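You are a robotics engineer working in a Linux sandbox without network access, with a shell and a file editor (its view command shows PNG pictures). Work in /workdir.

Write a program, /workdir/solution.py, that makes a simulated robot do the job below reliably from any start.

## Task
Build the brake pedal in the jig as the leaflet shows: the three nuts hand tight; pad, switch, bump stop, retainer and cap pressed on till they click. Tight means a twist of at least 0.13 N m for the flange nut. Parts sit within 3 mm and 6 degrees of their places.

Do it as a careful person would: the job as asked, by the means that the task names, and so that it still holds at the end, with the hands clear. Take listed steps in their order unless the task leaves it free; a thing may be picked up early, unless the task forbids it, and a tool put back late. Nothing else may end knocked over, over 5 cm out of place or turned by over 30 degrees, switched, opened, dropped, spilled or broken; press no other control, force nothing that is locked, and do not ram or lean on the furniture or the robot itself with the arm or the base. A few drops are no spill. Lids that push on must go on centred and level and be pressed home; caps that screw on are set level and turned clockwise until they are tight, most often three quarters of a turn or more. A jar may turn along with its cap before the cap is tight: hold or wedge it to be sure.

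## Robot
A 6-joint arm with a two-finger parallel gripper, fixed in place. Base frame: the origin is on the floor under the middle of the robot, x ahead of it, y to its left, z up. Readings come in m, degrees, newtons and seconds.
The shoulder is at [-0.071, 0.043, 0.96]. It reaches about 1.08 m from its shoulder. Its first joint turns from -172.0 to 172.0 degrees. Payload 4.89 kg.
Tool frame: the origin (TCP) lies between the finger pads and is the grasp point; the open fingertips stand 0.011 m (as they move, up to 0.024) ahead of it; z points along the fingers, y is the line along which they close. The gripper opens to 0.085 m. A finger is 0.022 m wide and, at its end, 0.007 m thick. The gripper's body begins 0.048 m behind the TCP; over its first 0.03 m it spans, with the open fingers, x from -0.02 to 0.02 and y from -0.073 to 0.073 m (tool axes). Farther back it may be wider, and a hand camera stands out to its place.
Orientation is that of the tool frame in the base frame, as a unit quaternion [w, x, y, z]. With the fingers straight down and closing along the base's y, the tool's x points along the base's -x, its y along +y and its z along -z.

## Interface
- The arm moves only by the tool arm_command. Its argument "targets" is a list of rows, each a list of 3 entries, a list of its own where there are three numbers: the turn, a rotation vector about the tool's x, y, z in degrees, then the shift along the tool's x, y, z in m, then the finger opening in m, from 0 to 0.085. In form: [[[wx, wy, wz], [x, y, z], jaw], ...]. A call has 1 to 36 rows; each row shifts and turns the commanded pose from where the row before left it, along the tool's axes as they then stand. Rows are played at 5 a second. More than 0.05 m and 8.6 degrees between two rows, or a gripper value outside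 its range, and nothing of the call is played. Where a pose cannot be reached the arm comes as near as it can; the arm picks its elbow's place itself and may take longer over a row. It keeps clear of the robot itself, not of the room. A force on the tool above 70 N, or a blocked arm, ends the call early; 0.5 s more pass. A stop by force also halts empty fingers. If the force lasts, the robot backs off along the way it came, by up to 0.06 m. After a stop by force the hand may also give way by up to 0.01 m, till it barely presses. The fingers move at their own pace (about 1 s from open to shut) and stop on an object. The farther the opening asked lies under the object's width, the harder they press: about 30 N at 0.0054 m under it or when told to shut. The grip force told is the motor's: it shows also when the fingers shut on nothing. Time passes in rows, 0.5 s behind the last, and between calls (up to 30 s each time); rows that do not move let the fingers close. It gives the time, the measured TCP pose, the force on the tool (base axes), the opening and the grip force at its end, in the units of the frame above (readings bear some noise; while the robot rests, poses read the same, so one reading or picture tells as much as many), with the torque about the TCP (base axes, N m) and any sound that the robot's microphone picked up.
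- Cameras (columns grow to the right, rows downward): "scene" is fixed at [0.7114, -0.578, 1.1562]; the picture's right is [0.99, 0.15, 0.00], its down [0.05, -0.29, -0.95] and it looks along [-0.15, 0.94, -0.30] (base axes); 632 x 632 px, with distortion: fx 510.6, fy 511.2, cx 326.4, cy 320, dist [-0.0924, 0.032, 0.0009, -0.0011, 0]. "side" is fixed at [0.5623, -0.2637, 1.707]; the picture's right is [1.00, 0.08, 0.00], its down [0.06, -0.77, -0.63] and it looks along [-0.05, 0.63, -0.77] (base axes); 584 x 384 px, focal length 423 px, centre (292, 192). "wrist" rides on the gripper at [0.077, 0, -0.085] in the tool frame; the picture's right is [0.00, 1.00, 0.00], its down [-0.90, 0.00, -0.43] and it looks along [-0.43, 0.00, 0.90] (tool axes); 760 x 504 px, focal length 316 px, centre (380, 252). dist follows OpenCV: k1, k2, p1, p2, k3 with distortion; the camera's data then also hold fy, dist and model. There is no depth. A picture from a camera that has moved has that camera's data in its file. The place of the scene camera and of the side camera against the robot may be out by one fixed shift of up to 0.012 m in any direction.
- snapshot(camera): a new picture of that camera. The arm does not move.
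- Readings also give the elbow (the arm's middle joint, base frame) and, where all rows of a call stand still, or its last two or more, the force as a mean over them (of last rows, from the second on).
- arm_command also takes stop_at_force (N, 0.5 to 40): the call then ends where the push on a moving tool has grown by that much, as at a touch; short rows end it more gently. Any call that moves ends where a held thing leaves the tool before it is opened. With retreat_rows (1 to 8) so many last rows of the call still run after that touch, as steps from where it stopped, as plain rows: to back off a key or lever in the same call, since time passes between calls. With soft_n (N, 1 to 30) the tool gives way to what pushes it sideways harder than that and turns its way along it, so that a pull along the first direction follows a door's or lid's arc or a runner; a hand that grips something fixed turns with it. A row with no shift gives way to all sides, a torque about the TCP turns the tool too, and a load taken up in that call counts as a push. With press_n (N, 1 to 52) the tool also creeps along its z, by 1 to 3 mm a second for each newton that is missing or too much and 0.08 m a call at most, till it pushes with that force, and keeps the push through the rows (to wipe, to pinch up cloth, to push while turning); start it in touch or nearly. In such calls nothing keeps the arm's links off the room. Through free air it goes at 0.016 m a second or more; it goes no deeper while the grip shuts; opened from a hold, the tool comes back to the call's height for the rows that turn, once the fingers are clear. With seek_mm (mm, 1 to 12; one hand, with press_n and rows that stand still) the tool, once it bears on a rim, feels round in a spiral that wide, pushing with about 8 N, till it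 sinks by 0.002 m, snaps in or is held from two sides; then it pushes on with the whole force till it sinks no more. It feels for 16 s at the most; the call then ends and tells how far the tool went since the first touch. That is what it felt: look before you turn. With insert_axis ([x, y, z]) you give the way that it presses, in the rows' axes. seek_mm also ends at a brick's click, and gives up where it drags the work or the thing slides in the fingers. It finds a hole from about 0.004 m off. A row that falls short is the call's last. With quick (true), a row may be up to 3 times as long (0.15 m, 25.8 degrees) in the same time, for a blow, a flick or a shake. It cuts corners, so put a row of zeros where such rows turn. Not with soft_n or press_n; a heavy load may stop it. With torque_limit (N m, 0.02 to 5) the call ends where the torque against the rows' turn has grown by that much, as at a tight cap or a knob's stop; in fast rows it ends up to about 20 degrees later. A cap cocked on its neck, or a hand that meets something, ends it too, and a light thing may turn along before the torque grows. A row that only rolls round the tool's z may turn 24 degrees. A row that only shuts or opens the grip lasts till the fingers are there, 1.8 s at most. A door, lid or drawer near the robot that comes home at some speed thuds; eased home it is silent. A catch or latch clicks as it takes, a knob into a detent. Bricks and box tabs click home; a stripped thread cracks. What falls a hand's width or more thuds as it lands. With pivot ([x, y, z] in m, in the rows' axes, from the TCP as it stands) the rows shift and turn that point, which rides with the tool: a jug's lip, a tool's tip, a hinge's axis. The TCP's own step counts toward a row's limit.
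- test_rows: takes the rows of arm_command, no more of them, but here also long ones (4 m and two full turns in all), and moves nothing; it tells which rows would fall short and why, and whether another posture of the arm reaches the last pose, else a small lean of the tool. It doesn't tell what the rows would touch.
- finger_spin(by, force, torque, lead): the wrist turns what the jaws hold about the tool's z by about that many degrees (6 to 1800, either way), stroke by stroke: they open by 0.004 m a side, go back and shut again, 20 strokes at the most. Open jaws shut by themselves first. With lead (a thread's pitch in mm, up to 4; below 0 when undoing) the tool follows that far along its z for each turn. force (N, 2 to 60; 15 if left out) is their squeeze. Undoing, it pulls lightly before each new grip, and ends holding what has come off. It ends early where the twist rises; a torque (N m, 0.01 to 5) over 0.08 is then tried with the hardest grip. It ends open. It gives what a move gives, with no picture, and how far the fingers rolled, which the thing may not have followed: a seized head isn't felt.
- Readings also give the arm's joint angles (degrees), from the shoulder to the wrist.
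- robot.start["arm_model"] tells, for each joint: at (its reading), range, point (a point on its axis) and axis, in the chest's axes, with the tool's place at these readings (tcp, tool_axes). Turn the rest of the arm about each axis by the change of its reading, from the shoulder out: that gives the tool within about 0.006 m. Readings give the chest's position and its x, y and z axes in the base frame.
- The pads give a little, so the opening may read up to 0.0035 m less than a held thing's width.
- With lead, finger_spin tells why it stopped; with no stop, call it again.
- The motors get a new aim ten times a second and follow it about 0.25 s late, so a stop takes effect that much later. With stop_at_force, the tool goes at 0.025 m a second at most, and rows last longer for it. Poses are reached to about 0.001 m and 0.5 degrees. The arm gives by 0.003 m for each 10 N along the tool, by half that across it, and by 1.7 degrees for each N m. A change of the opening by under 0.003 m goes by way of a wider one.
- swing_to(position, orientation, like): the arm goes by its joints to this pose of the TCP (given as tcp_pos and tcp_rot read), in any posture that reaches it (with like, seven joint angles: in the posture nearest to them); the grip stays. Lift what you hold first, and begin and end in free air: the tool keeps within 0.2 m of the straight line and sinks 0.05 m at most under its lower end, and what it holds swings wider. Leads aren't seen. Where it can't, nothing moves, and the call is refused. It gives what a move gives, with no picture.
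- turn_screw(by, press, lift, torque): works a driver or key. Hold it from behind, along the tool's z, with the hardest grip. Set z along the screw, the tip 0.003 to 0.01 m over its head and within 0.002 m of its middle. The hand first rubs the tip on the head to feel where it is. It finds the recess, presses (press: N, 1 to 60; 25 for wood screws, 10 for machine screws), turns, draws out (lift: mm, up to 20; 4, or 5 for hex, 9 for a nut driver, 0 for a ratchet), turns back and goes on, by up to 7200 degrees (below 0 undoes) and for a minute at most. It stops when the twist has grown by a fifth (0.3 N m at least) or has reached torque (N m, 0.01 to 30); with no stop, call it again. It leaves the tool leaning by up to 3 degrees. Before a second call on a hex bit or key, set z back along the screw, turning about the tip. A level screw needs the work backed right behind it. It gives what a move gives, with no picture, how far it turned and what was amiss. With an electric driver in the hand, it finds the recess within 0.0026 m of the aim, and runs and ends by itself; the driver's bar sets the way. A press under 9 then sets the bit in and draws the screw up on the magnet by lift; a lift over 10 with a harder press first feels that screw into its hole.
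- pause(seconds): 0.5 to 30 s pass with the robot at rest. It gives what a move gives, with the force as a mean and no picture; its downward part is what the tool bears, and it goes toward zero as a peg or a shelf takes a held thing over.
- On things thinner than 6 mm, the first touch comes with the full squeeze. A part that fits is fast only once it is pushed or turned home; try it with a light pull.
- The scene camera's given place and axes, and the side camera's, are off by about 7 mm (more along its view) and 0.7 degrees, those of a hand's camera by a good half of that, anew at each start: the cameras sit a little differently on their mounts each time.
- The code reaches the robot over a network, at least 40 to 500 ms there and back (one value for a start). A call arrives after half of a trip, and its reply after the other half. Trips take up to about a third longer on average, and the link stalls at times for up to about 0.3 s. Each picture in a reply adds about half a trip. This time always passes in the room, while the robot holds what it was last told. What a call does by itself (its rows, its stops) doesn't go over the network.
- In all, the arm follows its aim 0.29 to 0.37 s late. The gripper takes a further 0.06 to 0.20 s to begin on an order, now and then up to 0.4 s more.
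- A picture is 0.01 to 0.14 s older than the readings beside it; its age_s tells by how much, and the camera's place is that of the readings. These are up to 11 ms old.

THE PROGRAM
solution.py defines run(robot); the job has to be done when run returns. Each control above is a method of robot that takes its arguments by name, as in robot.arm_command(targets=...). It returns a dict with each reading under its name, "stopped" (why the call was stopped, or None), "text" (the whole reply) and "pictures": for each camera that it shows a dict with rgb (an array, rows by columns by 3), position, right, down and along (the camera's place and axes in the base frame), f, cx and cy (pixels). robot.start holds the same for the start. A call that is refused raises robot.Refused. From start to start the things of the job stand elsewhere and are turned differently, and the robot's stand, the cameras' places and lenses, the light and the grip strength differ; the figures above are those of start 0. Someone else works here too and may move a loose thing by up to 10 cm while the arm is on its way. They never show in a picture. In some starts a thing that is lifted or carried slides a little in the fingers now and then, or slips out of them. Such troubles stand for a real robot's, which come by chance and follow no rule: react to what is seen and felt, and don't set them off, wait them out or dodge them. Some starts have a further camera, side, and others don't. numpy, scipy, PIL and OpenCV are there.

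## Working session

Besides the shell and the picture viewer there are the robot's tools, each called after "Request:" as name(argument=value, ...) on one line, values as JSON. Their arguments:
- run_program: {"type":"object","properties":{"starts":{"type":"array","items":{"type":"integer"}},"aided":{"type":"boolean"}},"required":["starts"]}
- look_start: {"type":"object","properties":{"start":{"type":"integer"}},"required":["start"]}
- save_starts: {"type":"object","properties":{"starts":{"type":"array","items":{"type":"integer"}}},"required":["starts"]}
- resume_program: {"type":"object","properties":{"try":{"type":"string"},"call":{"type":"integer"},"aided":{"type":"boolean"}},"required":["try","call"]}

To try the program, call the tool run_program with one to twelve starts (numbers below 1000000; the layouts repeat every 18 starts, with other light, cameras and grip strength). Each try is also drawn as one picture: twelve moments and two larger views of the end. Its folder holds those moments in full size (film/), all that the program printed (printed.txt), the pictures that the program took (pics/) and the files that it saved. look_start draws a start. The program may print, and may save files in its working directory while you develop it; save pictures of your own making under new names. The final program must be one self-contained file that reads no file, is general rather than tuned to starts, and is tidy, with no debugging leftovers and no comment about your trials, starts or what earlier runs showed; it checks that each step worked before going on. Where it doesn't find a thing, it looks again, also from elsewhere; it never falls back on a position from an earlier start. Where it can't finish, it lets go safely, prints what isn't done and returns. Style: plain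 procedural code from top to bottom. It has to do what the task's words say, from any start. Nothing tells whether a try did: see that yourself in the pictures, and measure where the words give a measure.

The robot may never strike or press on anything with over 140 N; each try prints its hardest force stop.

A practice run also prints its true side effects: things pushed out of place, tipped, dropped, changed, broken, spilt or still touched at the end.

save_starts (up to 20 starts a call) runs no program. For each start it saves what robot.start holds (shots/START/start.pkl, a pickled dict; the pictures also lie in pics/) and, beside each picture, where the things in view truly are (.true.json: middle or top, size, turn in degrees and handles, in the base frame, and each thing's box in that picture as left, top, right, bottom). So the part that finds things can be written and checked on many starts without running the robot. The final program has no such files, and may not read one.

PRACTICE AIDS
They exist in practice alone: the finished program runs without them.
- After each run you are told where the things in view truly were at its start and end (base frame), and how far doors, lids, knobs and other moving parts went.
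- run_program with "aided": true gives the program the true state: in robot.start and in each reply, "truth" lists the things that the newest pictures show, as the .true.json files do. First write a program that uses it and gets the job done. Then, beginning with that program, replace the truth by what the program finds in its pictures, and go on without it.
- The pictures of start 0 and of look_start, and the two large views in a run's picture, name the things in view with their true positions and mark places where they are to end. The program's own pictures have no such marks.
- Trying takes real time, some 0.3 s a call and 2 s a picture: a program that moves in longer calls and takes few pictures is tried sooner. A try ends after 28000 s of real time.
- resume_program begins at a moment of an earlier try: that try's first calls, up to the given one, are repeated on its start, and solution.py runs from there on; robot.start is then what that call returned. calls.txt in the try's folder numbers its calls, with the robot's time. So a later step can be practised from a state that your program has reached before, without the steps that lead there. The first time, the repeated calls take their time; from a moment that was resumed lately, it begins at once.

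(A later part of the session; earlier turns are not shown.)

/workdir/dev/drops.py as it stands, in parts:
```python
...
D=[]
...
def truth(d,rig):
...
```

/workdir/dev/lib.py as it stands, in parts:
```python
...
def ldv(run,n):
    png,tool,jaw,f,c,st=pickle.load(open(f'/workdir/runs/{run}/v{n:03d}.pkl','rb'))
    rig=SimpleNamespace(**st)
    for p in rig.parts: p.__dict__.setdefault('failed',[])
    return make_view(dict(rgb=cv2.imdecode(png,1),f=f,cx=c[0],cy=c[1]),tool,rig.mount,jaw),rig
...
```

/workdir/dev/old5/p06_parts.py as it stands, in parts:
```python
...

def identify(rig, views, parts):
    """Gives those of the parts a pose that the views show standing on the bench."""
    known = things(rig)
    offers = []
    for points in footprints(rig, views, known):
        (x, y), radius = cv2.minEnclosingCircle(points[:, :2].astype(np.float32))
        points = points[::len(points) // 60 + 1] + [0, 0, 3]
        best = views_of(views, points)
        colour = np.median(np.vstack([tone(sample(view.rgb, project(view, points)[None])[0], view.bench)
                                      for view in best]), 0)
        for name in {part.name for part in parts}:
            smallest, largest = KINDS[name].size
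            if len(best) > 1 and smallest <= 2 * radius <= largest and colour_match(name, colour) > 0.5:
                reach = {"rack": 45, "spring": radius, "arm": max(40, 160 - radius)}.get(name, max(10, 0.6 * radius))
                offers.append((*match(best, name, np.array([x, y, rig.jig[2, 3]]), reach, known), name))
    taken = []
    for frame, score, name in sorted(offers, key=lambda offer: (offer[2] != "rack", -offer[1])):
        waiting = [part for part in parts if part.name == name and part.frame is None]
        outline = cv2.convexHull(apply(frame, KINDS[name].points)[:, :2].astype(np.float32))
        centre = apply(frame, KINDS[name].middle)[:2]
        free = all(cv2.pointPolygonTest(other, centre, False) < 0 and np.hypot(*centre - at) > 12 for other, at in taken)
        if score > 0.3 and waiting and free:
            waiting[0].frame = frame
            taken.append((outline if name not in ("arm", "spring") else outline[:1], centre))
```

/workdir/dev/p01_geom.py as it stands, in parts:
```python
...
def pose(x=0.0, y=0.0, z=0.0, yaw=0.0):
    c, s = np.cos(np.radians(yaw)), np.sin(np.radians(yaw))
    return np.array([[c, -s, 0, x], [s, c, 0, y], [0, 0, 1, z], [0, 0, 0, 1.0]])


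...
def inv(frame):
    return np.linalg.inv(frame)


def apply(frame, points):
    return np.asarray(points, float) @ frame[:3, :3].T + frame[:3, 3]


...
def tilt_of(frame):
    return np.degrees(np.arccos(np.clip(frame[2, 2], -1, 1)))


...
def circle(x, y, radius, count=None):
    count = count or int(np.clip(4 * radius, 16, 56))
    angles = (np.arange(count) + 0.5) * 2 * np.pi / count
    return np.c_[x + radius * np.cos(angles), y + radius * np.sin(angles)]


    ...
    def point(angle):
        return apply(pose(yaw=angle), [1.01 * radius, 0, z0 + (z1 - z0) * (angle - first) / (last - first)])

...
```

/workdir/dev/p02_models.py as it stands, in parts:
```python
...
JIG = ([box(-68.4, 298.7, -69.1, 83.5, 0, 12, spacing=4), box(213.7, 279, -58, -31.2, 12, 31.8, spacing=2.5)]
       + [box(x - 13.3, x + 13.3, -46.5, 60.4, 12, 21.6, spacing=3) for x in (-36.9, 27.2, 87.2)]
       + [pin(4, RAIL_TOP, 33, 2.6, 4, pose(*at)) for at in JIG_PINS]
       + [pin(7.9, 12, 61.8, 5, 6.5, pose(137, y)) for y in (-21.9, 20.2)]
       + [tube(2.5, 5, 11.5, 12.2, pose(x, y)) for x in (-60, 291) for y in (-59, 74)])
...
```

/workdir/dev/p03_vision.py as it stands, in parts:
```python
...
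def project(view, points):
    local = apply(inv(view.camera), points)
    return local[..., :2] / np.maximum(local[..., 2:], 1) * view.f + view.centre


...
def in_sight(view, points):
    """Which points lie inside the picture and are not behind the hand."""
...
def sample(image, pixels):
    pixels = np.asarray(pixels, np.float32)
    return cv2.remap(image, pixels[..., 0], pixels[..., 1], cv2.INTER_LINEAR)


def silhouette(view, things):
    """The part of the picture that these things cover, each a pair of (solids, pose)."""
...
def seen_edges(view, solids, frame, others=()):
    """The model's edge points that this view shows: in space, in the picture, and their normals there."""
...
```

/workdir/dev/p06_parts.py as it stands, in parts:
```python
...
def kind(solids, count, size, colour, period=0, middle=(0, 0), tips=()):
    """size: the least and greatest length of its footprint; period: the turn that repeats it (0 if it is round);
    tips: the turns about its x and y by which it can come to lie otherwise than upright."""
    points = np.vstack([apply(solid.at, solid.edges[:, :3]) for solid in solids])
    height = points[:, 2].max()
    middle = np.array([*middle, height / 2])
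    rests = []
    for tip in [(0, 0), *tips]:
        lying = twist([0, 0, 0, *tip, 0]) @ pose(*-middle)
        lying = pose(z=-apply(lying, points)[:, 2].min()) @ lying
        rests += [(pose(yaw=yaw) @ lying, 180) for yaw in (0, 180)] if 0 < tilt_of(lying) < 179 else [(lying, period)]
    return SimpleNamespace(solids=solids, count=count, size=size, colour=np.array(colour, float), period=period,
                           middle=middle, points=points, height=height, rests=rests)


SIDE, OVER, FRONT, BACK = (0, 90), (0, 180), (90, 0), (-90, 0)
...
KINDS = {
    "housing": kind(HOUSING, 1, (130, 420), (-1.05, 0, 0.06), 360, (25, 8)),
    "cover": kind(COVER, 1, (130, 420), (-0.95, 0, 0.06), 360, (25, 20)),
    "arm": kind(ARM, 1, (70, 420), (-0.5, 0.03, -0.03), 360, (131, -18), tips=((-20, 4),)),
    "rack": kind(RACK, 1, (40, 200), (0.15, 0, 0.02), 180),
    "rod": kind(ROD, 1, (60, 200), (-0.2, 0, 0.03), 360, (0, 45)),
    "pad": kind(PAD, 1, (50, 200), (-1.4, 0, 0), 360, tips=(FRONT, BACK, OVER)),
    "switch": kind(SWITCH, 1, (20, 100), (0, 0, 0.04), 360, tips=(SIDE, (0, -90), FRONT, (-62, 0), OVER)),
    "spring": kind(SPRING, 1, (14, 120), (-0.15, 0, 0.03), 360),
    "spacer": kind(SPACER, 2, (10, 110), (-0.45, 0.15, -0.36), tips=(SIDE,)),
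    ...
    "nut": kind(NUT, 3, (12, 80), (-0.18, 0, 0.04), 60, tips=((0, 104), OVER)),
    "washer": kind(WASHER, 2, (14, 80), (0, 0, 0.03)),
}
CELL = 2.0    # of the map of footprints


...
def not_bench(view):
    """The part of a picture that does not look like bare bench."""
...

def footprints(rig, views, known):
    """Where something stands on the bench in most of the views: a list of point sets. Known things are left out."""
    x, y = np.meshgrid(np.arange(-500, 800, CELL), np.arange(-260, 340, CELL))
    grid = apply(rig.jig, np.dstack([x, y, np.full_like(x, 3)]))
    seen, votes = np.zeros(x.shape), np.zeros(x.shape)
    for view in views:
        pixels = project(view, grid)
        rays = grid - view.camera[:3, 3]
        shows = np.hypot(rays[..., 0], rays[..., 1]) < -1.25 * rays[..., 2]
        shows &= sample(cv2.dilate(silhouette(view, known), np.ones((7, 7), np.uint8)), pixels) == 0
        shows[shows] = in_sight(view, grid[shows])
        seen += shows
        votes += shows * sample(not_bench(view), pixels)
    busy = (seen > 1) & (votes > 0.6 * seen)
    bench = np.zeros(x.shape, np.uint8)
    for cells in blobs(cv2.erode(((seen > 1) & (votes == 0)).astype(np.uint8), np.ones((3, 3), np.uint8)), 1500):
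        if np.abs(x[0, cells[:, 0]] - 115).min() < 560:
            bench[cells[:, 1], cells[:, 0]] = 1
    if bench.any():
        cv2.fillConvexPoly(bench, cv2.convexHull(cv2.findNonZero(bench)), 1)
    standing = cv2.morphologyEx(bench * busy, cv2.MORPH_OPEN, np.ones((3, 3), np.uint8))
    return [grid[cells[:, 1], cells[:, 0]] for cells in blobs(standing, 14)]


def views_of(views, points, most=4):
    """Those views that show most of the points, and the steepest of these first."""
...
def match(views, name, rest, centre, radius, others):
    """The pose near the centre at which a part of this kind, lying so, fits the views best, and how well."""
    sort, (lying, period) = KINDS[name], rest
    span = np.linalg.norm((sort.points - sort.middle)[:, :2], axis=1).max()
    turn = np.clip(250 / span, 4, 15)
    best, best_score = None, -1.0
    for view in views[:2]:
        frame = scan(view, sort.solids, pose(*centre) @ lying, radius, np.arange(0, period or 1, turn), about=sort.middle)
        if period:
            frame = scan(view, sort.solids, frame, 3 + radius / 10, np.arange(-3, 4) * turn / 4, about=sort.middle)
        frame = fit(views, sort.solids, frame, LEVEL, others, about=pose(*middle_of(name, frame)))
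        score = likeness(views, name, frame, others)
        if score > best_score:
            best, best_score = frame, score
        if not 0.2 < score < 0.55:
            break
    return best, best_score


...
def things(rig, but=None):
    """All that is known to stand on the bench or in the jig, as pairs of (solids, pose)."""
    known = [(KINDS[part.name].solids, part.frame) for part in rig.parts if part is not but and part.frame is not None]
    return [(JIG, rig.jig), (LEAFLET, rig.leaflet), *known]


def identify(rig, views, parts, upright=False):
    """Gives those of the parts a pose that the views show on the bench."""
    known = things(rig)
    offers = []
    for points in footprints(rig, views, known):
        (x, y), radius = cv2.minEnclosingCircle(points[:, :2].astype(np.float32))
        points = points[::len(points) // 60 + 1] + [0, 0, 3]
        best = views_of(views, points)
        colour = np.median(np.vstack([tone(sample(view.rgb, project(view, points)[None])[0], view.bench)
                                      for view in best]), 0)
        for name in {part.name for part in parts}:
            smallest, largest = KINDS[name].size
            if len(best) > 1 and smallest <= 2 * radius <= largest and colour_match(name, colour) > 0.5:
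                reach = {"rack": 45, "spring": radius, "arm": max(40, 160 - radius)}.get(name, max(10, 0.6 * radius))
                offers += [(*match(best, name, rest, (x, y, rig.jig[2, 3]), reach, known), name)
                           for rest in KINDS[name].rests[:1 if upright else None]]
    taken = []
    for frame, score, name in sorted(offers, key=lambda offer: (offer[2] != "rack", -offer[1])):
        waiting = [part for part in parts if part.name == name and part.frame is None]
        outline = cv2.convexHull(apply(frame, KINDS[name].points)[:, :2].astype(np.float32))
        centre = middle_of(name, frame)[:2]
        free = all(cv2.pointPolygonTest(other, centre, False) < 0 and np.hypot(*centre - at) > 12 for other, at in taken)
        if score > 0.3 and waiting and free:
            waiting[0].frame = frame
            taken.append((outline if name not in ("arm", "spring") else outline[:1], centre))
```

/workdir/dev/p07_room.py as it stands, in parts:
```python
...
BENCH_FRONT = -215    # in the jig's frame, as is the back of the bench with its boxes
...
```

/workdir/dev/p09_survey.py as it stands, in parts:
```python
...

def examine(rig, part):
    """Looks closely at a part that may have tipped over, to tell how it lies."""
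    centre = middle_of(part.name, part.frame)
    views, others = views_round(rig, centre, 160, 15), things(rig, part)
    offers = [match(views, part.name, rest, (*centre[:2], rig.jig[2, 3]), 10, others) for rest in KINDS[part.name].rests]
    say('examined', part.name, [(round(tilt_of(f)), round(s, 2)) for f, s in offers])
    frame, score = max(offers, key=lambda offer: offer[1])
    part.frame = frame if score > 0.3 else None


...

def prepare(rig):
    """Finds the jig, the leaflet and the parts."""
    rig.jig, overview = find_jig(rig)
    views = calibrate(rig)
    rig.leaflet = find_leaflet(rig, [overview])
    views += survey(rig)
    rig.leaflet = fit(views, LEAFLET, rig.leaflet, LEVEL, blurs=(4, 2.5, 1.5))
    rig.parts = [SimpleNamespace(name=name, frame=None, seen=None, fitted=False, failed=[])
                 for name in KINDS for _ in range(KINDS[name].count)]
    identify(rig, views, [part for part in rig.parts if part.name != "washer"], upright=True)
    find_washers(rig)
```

View /workdir/m.png

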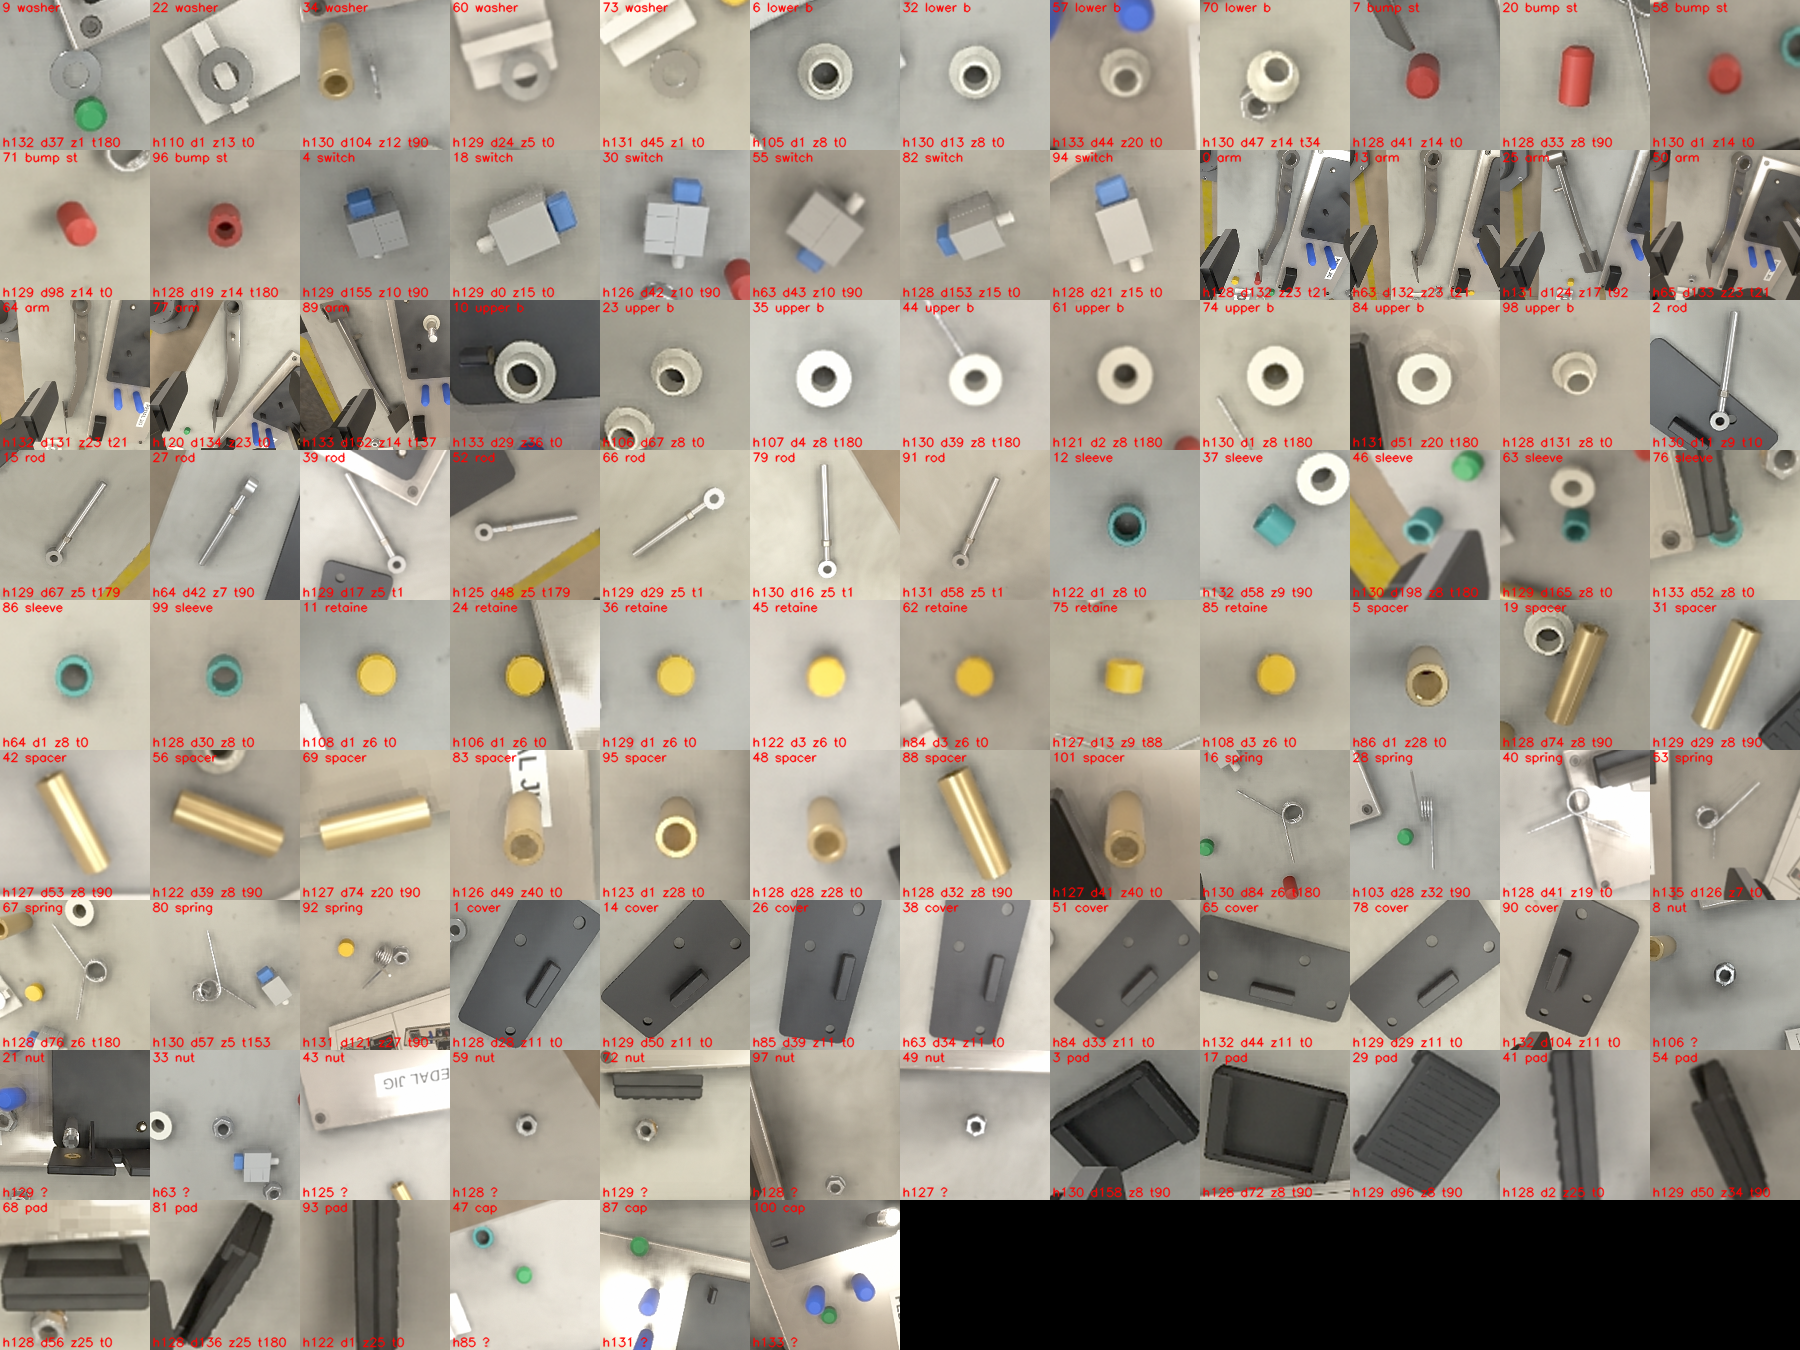

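```bash
cd /workdir/dev; cp -r . /tmp/dev_bak6 2>/dev/null; python - <<'E'
def sub(f,*pairs):
    s=open(f).read()
    for a,b in pairs:
        assert s.count(a)==1,(f,a,s.count(a));s=s.replace(a,b)
    open(f,'w').write(s)
sub('p06_parts.py',
('tips=((-20, 4),)),','\n                tips=((-20, 4), (-90, 3), (89, -12), (-136, 20))),'),
('360, (0, 45)),','360, (0, 45), tips=((-5, 90),)),'),
('tips=(FRONT, BACK, OVER)),','tips=(FRONT, BACK, SIDE, (0, -90), OVER)),'),
('(-0.15, 0, 0.03), 360),','(-0.15, 0, 0.03), 360, tips=((84, 32),)),'),
('(14, 80), (0, 0, 0.03)),','(14, 80), (0, 0, 0.03), tips=(SIDE,)),'),
('''        rests += [(pose(yaw=yaw) @ lying, 180) for yaw in (0, 180)] if 0 < tilt_of(lying) < 179 else [(lying, period)]
''','''        rests.append((lying, 360 if 0 < tilt_of(lying) < 179 else period))
'''),
('''                           middle=middle, points=points, height=height, rests=rests)''',
'''                           middle=middle, points=points, height=height, rests=rests,
                           span=np.linalg.norm((points - middle)[:, :2], axis=1).max())'''),
('''    span = np.linalg.norm((sort.points - sort.middle)[:, :2], axis=1).max()
    turn = np.clip(250 / span, 4, 15)
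''','''    turn = np.clip(250 / sort.span, 4, 15)
'''),
('def identify(rig, views, parts, upright=False):\n    """Gives those of the parts a pose that the views show on the bench."""',
 'def identify(rig, views, parts):\n    """Gives those of the parts a pose that the views show standing on the bench."""'),
('''                offers += [(*match(best, name, rest, (x, y, rig.jig[2, 3]), reach, known), name)
                           for rest in KINDS[name].rests[:1 if upright else None]]
''','''                offers.append((*match(best, name, KINDS[name].rests[0], (x, y, rig.jig[2, 3]), reach, known), name))
'''),
('''    x, y = np.meshgrid(np.arange(-500, 800, CELL), np.arange(-260, 340, CELL))
    grid = apply(rig.jig, np.dstack([x, y, np.full_like(x, 3)]))
    seen, votes = np.zeros(x.shape), np.zeros(x.shape)
    for view in views:
        pixels = project(view, grid)
        rays = grid - view.camera[:3, 3]
        shows = np.hypot(rays[..., 0], rays[..., 1]) < -1.25 * rays[..., 2]
        shows &= sample(cv2.dilate(silhouette(view, known), np.ones((7, 7), np.uint8)), pixels) == 0
        shows[shows] = in_sight(view, grid[shows])
        seen += shows
        votes += shows * sample(not_bench(view), pixels)
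''','''    x, y = MAP_CELLS
    grid = apply(rig.jig, np.dstack([x, y, np.full_like(x, 3)]))
    seen, votes = poll(views, grid, [silhouette(view, known) for view in views], map(not_bench, views))
'''),
('CELL = 2.0    # of the map of footprints\n','CELL = 2.0    # of the map of the bench, which lies in the jig\'s frame\nMAP_CELLS = np.meshgrid(np.arange(-500, 800, CELL), np.arange(-260, 340, CELL))\n'),
('def footprints(','''def poll(views, grid, masks, marks):
    """For each point of a grid: in how many views it shows outside their masks, and in how many of these it is marked."""
    seen, votes = np.zeros(grid.shape[:2]), np.zeros(grid.shape[:2])
    for view, mask, marked in zip(views, masks, marks):
        pixels = project(view, grid)
        rays = grid - view.camera[:3, 3]
        shows = np.hypot(rays[..., 0], rays[..., 1]) < -1.25 * rays[..., 2]
        shows &= sample(cv2.dilate(mask, np.ones((7, 7), np.uint8)), pixels) == 0
        shows[shows] = in_sight(view, grid[shows])
        seen += shows
        votes += shows * sample(marked, pixels)
    return seen, votes


def footprints('''))
s=open('p09_survey.py').read()
a=s.index('def examine');b=s.index('def prepare')
s=s[:a]+'''def flat_tops(rig):
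    """The plates on which a fallen part can lie, lowest first, each as (solid, pose)."""
    plates = [part for name in ("housing", "cover") for part in rig.parts if part.name == name and part.frame is not None]
    return [(JIG[0], rig.jig)] + [(KINDS[part.name].solids[0], part.frame) for part in plates]


def levels_at(rig, point, radius):
    """The heights of the bench and of the plates that lie within the radius of a point."""
    levels = [rig.jig[2, 3]]
    for solid, frame in flat_tops(rig):
        inside = cv2.pointPolygonTest(solid.outline.astype(np.float32), apply(inv(frame), [*point[:2], frame[2, 3]])[:2], True)
        if inside > -radius:
            levels = levels[:0 if inside > radius + 10 else None] + [frame[2, 3] + solid.high[2]]
    return levels


def strange_spots(rig, views, size):
    """The places where the views show most edges that no known thing explains, within patches of this size."""
    x, y = MAP_CELLS
    heights, plates = np.zeros(x.shape, np.float32), flat_tops(rig)
    for solid, frame in plates:
        corners = apply(inv(rig.jig) @ frame, np.c_[solid.outline, np.full(len(solid.outline), solid.high[2])])
        cv2.fillPoly(heights, [np.round((corners[:, :2] - [x.min(), y.min()]) / CELL).astype(np.int32)], corners[0, 2])
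    grid = apply(rig.jig, np.dstack([x, y, heights + 4]))
    others = [([solid for solid in solids if not any(solid is plate for plate, _ in plates)], frame)
              for solids, frame in things(rig)]
    masks = [silhouette(view, others) for view in views]
    for view, mask in zip(views, masks):
        for solid, frame in plates:
            for column, row in np.round(seen_edges(view, [solid], frame)[1]).astype(int):
                mask[row, column] = 1
    marks = [np.clip(view.strength / (2 * view.grain) - 1, 0, 1).astype(np.float32) for view in views]
    seen, votes = poll(views, grid, masks, marks)
    density = ndimage.gaussian_filter(votes / np.maximum(seen, 2) * (y > BENCH_FRONT), size / CELL / 2)
    peaks = (density == ndimage.maximum_filter(density, int(size / CELL) + 1)) & (density > 0.01)
    return grid[peaks][np.argsort(-density[peaks])]


def lying_at(rig, name, views, point, radius, others):
    """The best of all the ways in which a part can lie near this point, and how well it fits."""
    offers = [match(views, name, rest, (*point[:2], level), radius, others)
              for level in levels_at(rig, point, 0.5 * radius) for rest in KINDS[name].rests]
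    return max(offers, key=lambda offer: offer[1])


def comb(rig, part, views):
    """The poses at which the views may show the part, lying anyhow, the likeliest first."""
    span, others, offers = KINDS[part.name].span, things(rig), []
    for spot in strange_spots(rig, views, max(span, 14))[:30]:
        best = views_of(views, spot + np.c_[circle(0, 0, span, 8), np.zeros(8)], 3)
        if len(best) > 1:
            offers.append(lying_at(rig, part.name, best, spot, 10 + 0.6 * span, others))
            if offers[-1][1] > 0.5:
                break
    return [(frame, score) for frame, score in sorted(offers, key=lambda offer: -offer[1])[:3] if score > 0.18]


'''+s[b:]
s=s.replace(', upright=True)',')')
open('p09_survey.py','w').write(s)
E
sed -i 's/(131, -18), $/(131, -18),/' p06_parts.py
cat > e15.py <<'E'
from drops import *
import multiprocessing as mp
def one(i):
    d=D[i];V=[ldv(d.run,n) for n in d.ns];rig=V[0][1];views=[v for v,_ in V];p,seen=truth(d,rig)
    part=[q for q in rig.parts if q.name==d.name and q.frame is None][-1]
    t=time.time();spots=strange_spots(rig,views,max(KINDS[d.name].span,14))
    rank=-1 if p is None or not len(spots) else int(np.argmin(np.hypot(*(spots[:,:2]-p[:2]).T)))
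    off=-1 if rank<0 else np.hypot(*(spots[rank,:2]-p[:2]))
    o=comb(rig,part,views)
    def mid(f):
        P=KINDS[d.name].points;return apply(f,(P.min(0)+P.max(0))/2)
    txt=' '.join(f'({s:.2f} t{tilt_of(f):.0f} z{mid(f)[2]-740:.0f} e{-1 if p is None else np.linalg.norm(mid(f)-p):.0f})' for f,s in o)
    ok=p is not None and o and np.linalg.norm(mid(o[0][0])-p)<7
    pickle.dump(o,open(f'/tmp/comb{i}.pkl','wb'))
    return f"{'ok ' if ok else '?? ' if p is None else 'BAD'} {i} {d.name} t{d.tilt} spot {rank}/{len(spots)} {off:.0f} {txt} {time.time()-t:.0f}s"
if __name__=='__main__':
    cv2.setNumThreads(1)
    I=[int(a) for a in sys.argv[1:]] or range(len(D))
    with mp.Pool(2) as P:
        for r in P.imap(one,I): print(r,flush=True)
E
export OMP_NUM_THREADS=1 OPENBLAS_NUM_THREADS=1; timeout 560 python e15.py 9 34 73 57 70 20 96 4 30 0 25 10 23 2 27 37 76 75 19 69 83 16 28 40 92 21 3 54 81 100
```

```text
BAD 9 washer t180.0 spot 11/49 5 (0.59 t0 z1 e66) (0.29 t90 z13 e176) (0.24 t90 z25 e181) 1s
BAD 34 washer t90.0 spot 15/61 5 (0.62 t90 z13 e314) (0.44 t0 z1 e142) (0.41 t90 z25 e254) 6s
BAD 73 washer t0.0 spot 14/45 4 (0.87 t90 z13 e319) (0.46 t90 z13 e276) (0.31 t90 z13 e120) 2s
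ok  57 lower bush t0.0 spot 1/61 1 (0.60 t0 z20 e1) (0.22 t113 z10 e213) 2s
BAD 70 lower bush t34.0 spot 3/47 3 (0.64 t180 z8 e116) (0.46 t180 z8 e6) (0.29 t113 z22 e138) 5s
ok  20 bump stop t90.0 spot 0/47 4 (0.77 t90 z8 e1) 1s
ok  96 bump stop t180.0 spot 2/55 2 (0.78 t180 z14 e1) 1s
ok  4 switch t90.0 spot 0/28 11 (0.62 t90 z10 e1) 3s
ok  30 switch t90.0 spot 3/31 12 (0.65 t90 z10 e0) (0.25 t180 z15 e183) 7s
ok  0 arm t21.0 spot 0/1 53 (0.68 t20 z23 e0) 24s
ok  25 arm t92.0 spot 0/1 50 (0.55 t90 z18 e1) 8s
BAD 10 upper bush t0.0 spot 23/55 26 (0.42 t67 z22 e110) (0.39 t67 z22 e131) (0.39 t67 z10 e111) 9s
ok  23 upper bush t0.0 spot 3/56 1 (0.70 t180 z8 e0) (0.26 t0 z8 e165) 2s
BAD 2 rod t10.0 spot 0/2 31 (0.53 t90 z7 e218) (0.46 t0 z6 e3) 4s
ok  27 rod t90.0 spot 1/4 3 (0.44 t90 z7 e3) (0.29 t0 z6 e340) (0.22 t0 z6 e146) 6s
ok  37 sleeve t90.0 spot 11/62 5 (0.67 t90 z9 e1) (0.34 t0 z7 e67) (0.27 t90 z9 e225) 3s
ok  76 sleeve t0.0 spot 3/57 3 (0.54 t0 z7 e1) (0.28 t0 z7 e44) 1s
ok  75 retainer t88.0 spot 0/50 3 (0.65 t90 z9 e1) 1s
ok  19 spacer t90.0 spot 2/62 8 (0.81 t90 z8 e1) (0.21 t90 z8 e151) 1s
ok  69 spacer t90.0 spot 3/64 16 (0.70 t90 z20 e1) (0.20 t90 z8 e150) (0.20 t90 z8 e160) 2s
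ok  83 spacer t0.0 spot 3/65 7 (0.69 t0 z39 e1) (0.20 t90 z8 e190) 1s
BAD 16 spring t180.0 spot 0/3 17 (0.45 t90 z25 e324) (0.44 t0 z6 e5) (0.32 t90 z37 e191) 17s
BAD 28 spring t90.0 spot 2/8 12 (0.34 t90 z25 e280) (0.32 t90 z37 e86) (0.29 t90 z25 e71) 28s
ok  40 spring t0.0 spot 0/7 20 (0.58 t0 z18 e2) 8s
ok  92 spring t90.0 spot 2/3 7 (0.56 t90 z25 e2) (0.22 t90 z25 e353) 14s
??  21 nut tNone spot -1/57 -1 (0.56 t0 z18 e-1) 3s
ok  3 pad t90.0 spot 1/13 24 (0.57 t90 z8 e1) 5s
ok  54 pad t90.0 spot 3/16 5 (0.55 t90 z34 e1) (0.30 t180 z24 e223) (0.26 t90 z8 e220) 14s
ok  81 pad t180.0 spot 0/20 27 (0.53 t180 z24 e1) 5s
??  100 cap tNone spot -1/62 -1 (0.72 t0 z18 e-1) (0.26 t0 z6 e-1) 3s
```

```bash
cd /workdir/dev; ls -la; wc -l p*.py
```

```text
total 356
drwxr-xr-x 3 agent agent  4096 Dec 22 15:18 .
drwxr-xr-x 7 agent agent  4096 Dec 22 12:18 ..
-rw-r--r-- 1 agent agent  2525 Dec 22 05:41 ba.py
-rw-r--r-- 1 agent agent   542 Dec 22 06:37 build.py
-rw-r--r-- 1 agent agent   737 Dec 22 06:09 c1.py
-rw-r--r-- 1 agent agent   676 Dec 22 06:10 c2.py
-rw-r--r-- 1 agent agent   628 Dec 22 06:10 c3.py
-rw-r--r-- 1 agent agent   498 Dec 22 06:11 c4.py
-rw-r--r-- 1 agent agent  1490 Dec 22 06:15 c5.py
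-rw-r--r-- 1 agent agent  1502 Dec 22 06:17 c6.py
-rw-r--r-- 1 agent agent  1482 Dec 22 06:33 c7.py
-rw-r--r-- 1 agent agent   643 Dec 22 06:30 c8.py
-rw-r--r-- 1 agent agent   623 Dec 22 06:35 c9.py
-rw-r--r-- 1 agent agent  1285 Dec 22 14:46 com.py
-rw-r--r-- 1 agent agent  1070 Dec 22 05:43 d1.py
-rw-r--r-- 1 agent agent  2025 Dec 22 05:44 d2.py
-rw-r--r-- 1 agent agent  2146 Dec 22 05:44 d3.py
-rw-r--r-- 1 agent agent  2017 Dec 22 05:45 d4.py
-rw-r--r-- 1 agent agent  1076 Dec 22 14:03 d5.py
-rw-r--r-- 1 agent agent  3595 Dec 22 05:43 dims.py
-rw-r--r-- 1 agent agent  2509 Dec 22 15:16 drops.py
-rw-r--r-- 1 agent agent   627 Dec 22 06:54 e1.py
-rw-r--r-- 1 agent agent   608 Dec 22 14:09 e10.py
-rw-r--r-- 1 agent agent   879 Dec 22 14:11 e11.py
-rw-r--r-- 1 agent agent   530 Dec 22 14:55 e12.py
-rw-r--r-- 1 agent agent  1386 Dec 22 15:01 e13.py
-rw-r--r-- 1 agent agent  1217 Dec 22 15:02 e14.py
-rw-r--r-- 1 agent agent  1157 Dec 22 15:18 e15.py
-rw-r--r-- 1 agent agent   444 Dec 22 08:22 e2.py
-rw-r--r-- 1 agent agent  1037 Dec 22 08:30 e3.py
-rw-r--r-- 1 agent agent   720 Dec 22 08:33 e4.py
-rw-r--r-- 1 agent agent   664 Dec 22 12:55 e5.py
-rw-r--r-- 1 agent agent   828 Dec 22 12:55 e6.py
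-rw-r--r-- 1 agent agent   580 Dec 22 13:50 e7.py
-rw-r--r-- 1 agent agent   485 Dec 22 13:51 e8.py
-rw-r--r-- 1 agent agent  1258 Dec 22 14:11 e9.py
-rw-r--r-- 1 agent agent  1584 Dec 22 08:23 fd.py
-rw-r--r-- 1 agent agent   797 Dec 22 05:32 geo.py
-rwxr-xr-x 1 agent agent   307 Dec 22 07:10 lg.sh
-rwxr-xr-x 1 agent agent   363 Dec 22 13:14 lg2.sh
-rw-r--r-- 1 agent agent  2355 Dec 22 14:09 lib.py
-rw-r--r-- 1 agent agent  1732 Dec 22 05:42 meas.py
-rw-r--r-- 1 agent agent   376 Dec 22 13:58 mkcp.py
-rw-r--r-- 1 agent agent  1351 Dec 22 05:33 mot0.py
drwxr-xr-x 2 agent agent  4096 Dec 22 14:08 old5
-rw-r--r-- 1 agent agent   454 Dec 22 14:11 p00_head.py
-rw-r--r-- 1 agent agent  9376 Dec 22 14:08 p01_geom.py
-rw-r--r-- 1 agent agent  5401 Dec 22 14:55 p02_models.py
-rw-r--r-- 1 agent agent  9632 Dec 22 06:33 p03_vision.py
-rw-r--r-- 1 agent agent  6387 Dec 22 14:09 p04_motion.py
-rw-r--r-- 1 agent agent  3848 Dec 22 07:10 p05_find.py
-rw-r--r-- 1 agent agent  9713 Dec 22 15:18 p06_parts.py
-rw-r--r-- 1 agent agent  4646 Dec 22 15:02 p07_room.py
-rw-r--r-- 1 agent agent 13589 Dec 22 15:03 p08_handle.py
-rw-r--r-- 1 agent agent  8036 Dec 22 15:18 p09_survey.py
-rw-r--r-- 1 agent agent  8938 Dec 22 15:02 p10_insert.py
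-rw-r--r-- 1 agent agent  7540 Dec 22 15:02 p11_build.py
-rw-r--r-- 1 agent agent   835 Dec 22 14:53 pad1.py
-rw-r--r-- 1 agent agent   657 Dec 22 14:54 pad2.py
-rw-r--r-- 1 agent agent   433 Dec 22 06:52 show.py
-rw-r--r-- 1 agent agent  1186 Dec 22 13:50 stats.py
-rw-r--r-- 1 agent agent  1017 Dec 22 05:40 sv.py
-rw-r--r-- 1 agent agent   833 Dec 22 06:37 t_a.py
-rw-r--r-- 1 agent agent   904 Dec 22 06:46 t_b.py
-rw-r--r-- 1 agent agent   618 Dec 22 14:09 t_c.py
-rw-r--r-- 1 agent agent  1269 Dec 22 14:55 t_d.py
-rw-r--r-- 1 agent agent  2458 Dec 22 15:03 t_dev.py
-rw-r--r-- 1 agent agent  1007 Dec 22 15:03 t_drop.py
-rw-r--r-- 1 agent agent  1982 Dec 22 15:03 t_e.py
-rw-r--r-- 1 agent agent   368 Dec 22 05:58 t_first.py
-rw-r--r-- 1 agent agent   756 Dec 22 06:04 t_survey.py
-rw-r--r-- 1 agent agent   840 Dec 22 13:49 vw.py
-rw-r--r-- 1 agent agent   695 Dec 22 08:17 zoom.py
   14 p00_head.py
  215 p01_geom.py
   94 p02_models.py
  181 p03_vision.py
  162 p04_motion.py
   77 p05_find.py
  182 p06_parts.py
   93 p07_room.py
  267 p08_handle.py
  164 p09_survey.py
  194 p10_insert.py
  190 p11_build.py
   17 pad1.py
   11 pad2.py
 1861 total
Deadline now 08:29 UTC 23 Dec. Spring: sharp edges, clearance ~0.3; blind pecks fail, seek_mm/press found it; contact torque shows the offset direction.
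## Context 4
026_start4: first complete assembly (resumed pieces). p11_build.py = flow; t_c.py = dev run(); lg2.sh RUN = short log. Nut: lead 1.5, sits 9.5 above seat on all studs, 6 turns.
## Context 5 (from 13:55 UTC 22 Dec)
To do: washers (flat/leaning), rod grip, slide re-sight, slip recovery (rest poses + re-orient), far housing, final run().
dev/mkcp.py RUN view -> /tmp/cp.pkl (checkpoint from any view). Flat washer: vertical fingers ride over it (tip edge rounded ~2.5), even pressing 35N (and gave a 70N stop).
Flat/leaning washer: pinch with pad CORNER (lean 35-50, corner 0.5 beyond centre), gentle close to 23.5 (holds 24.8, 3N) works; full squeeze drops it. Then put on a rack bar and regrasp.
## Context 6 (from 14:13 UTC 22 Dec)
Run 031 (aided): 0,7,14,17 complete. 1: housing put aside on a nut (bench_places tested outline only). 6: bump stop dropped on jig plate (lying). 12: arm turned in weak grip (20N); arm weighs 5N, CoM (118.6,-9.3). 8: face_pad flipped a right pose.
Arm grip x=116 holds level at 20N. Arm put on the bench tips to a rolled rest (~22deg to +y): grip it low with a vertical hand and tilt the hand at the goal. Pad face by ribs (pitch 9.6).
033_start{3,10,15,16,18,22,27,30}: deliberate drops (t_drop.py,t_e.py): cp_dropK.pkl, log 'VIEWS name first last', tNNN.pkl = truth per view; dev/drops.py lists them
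```

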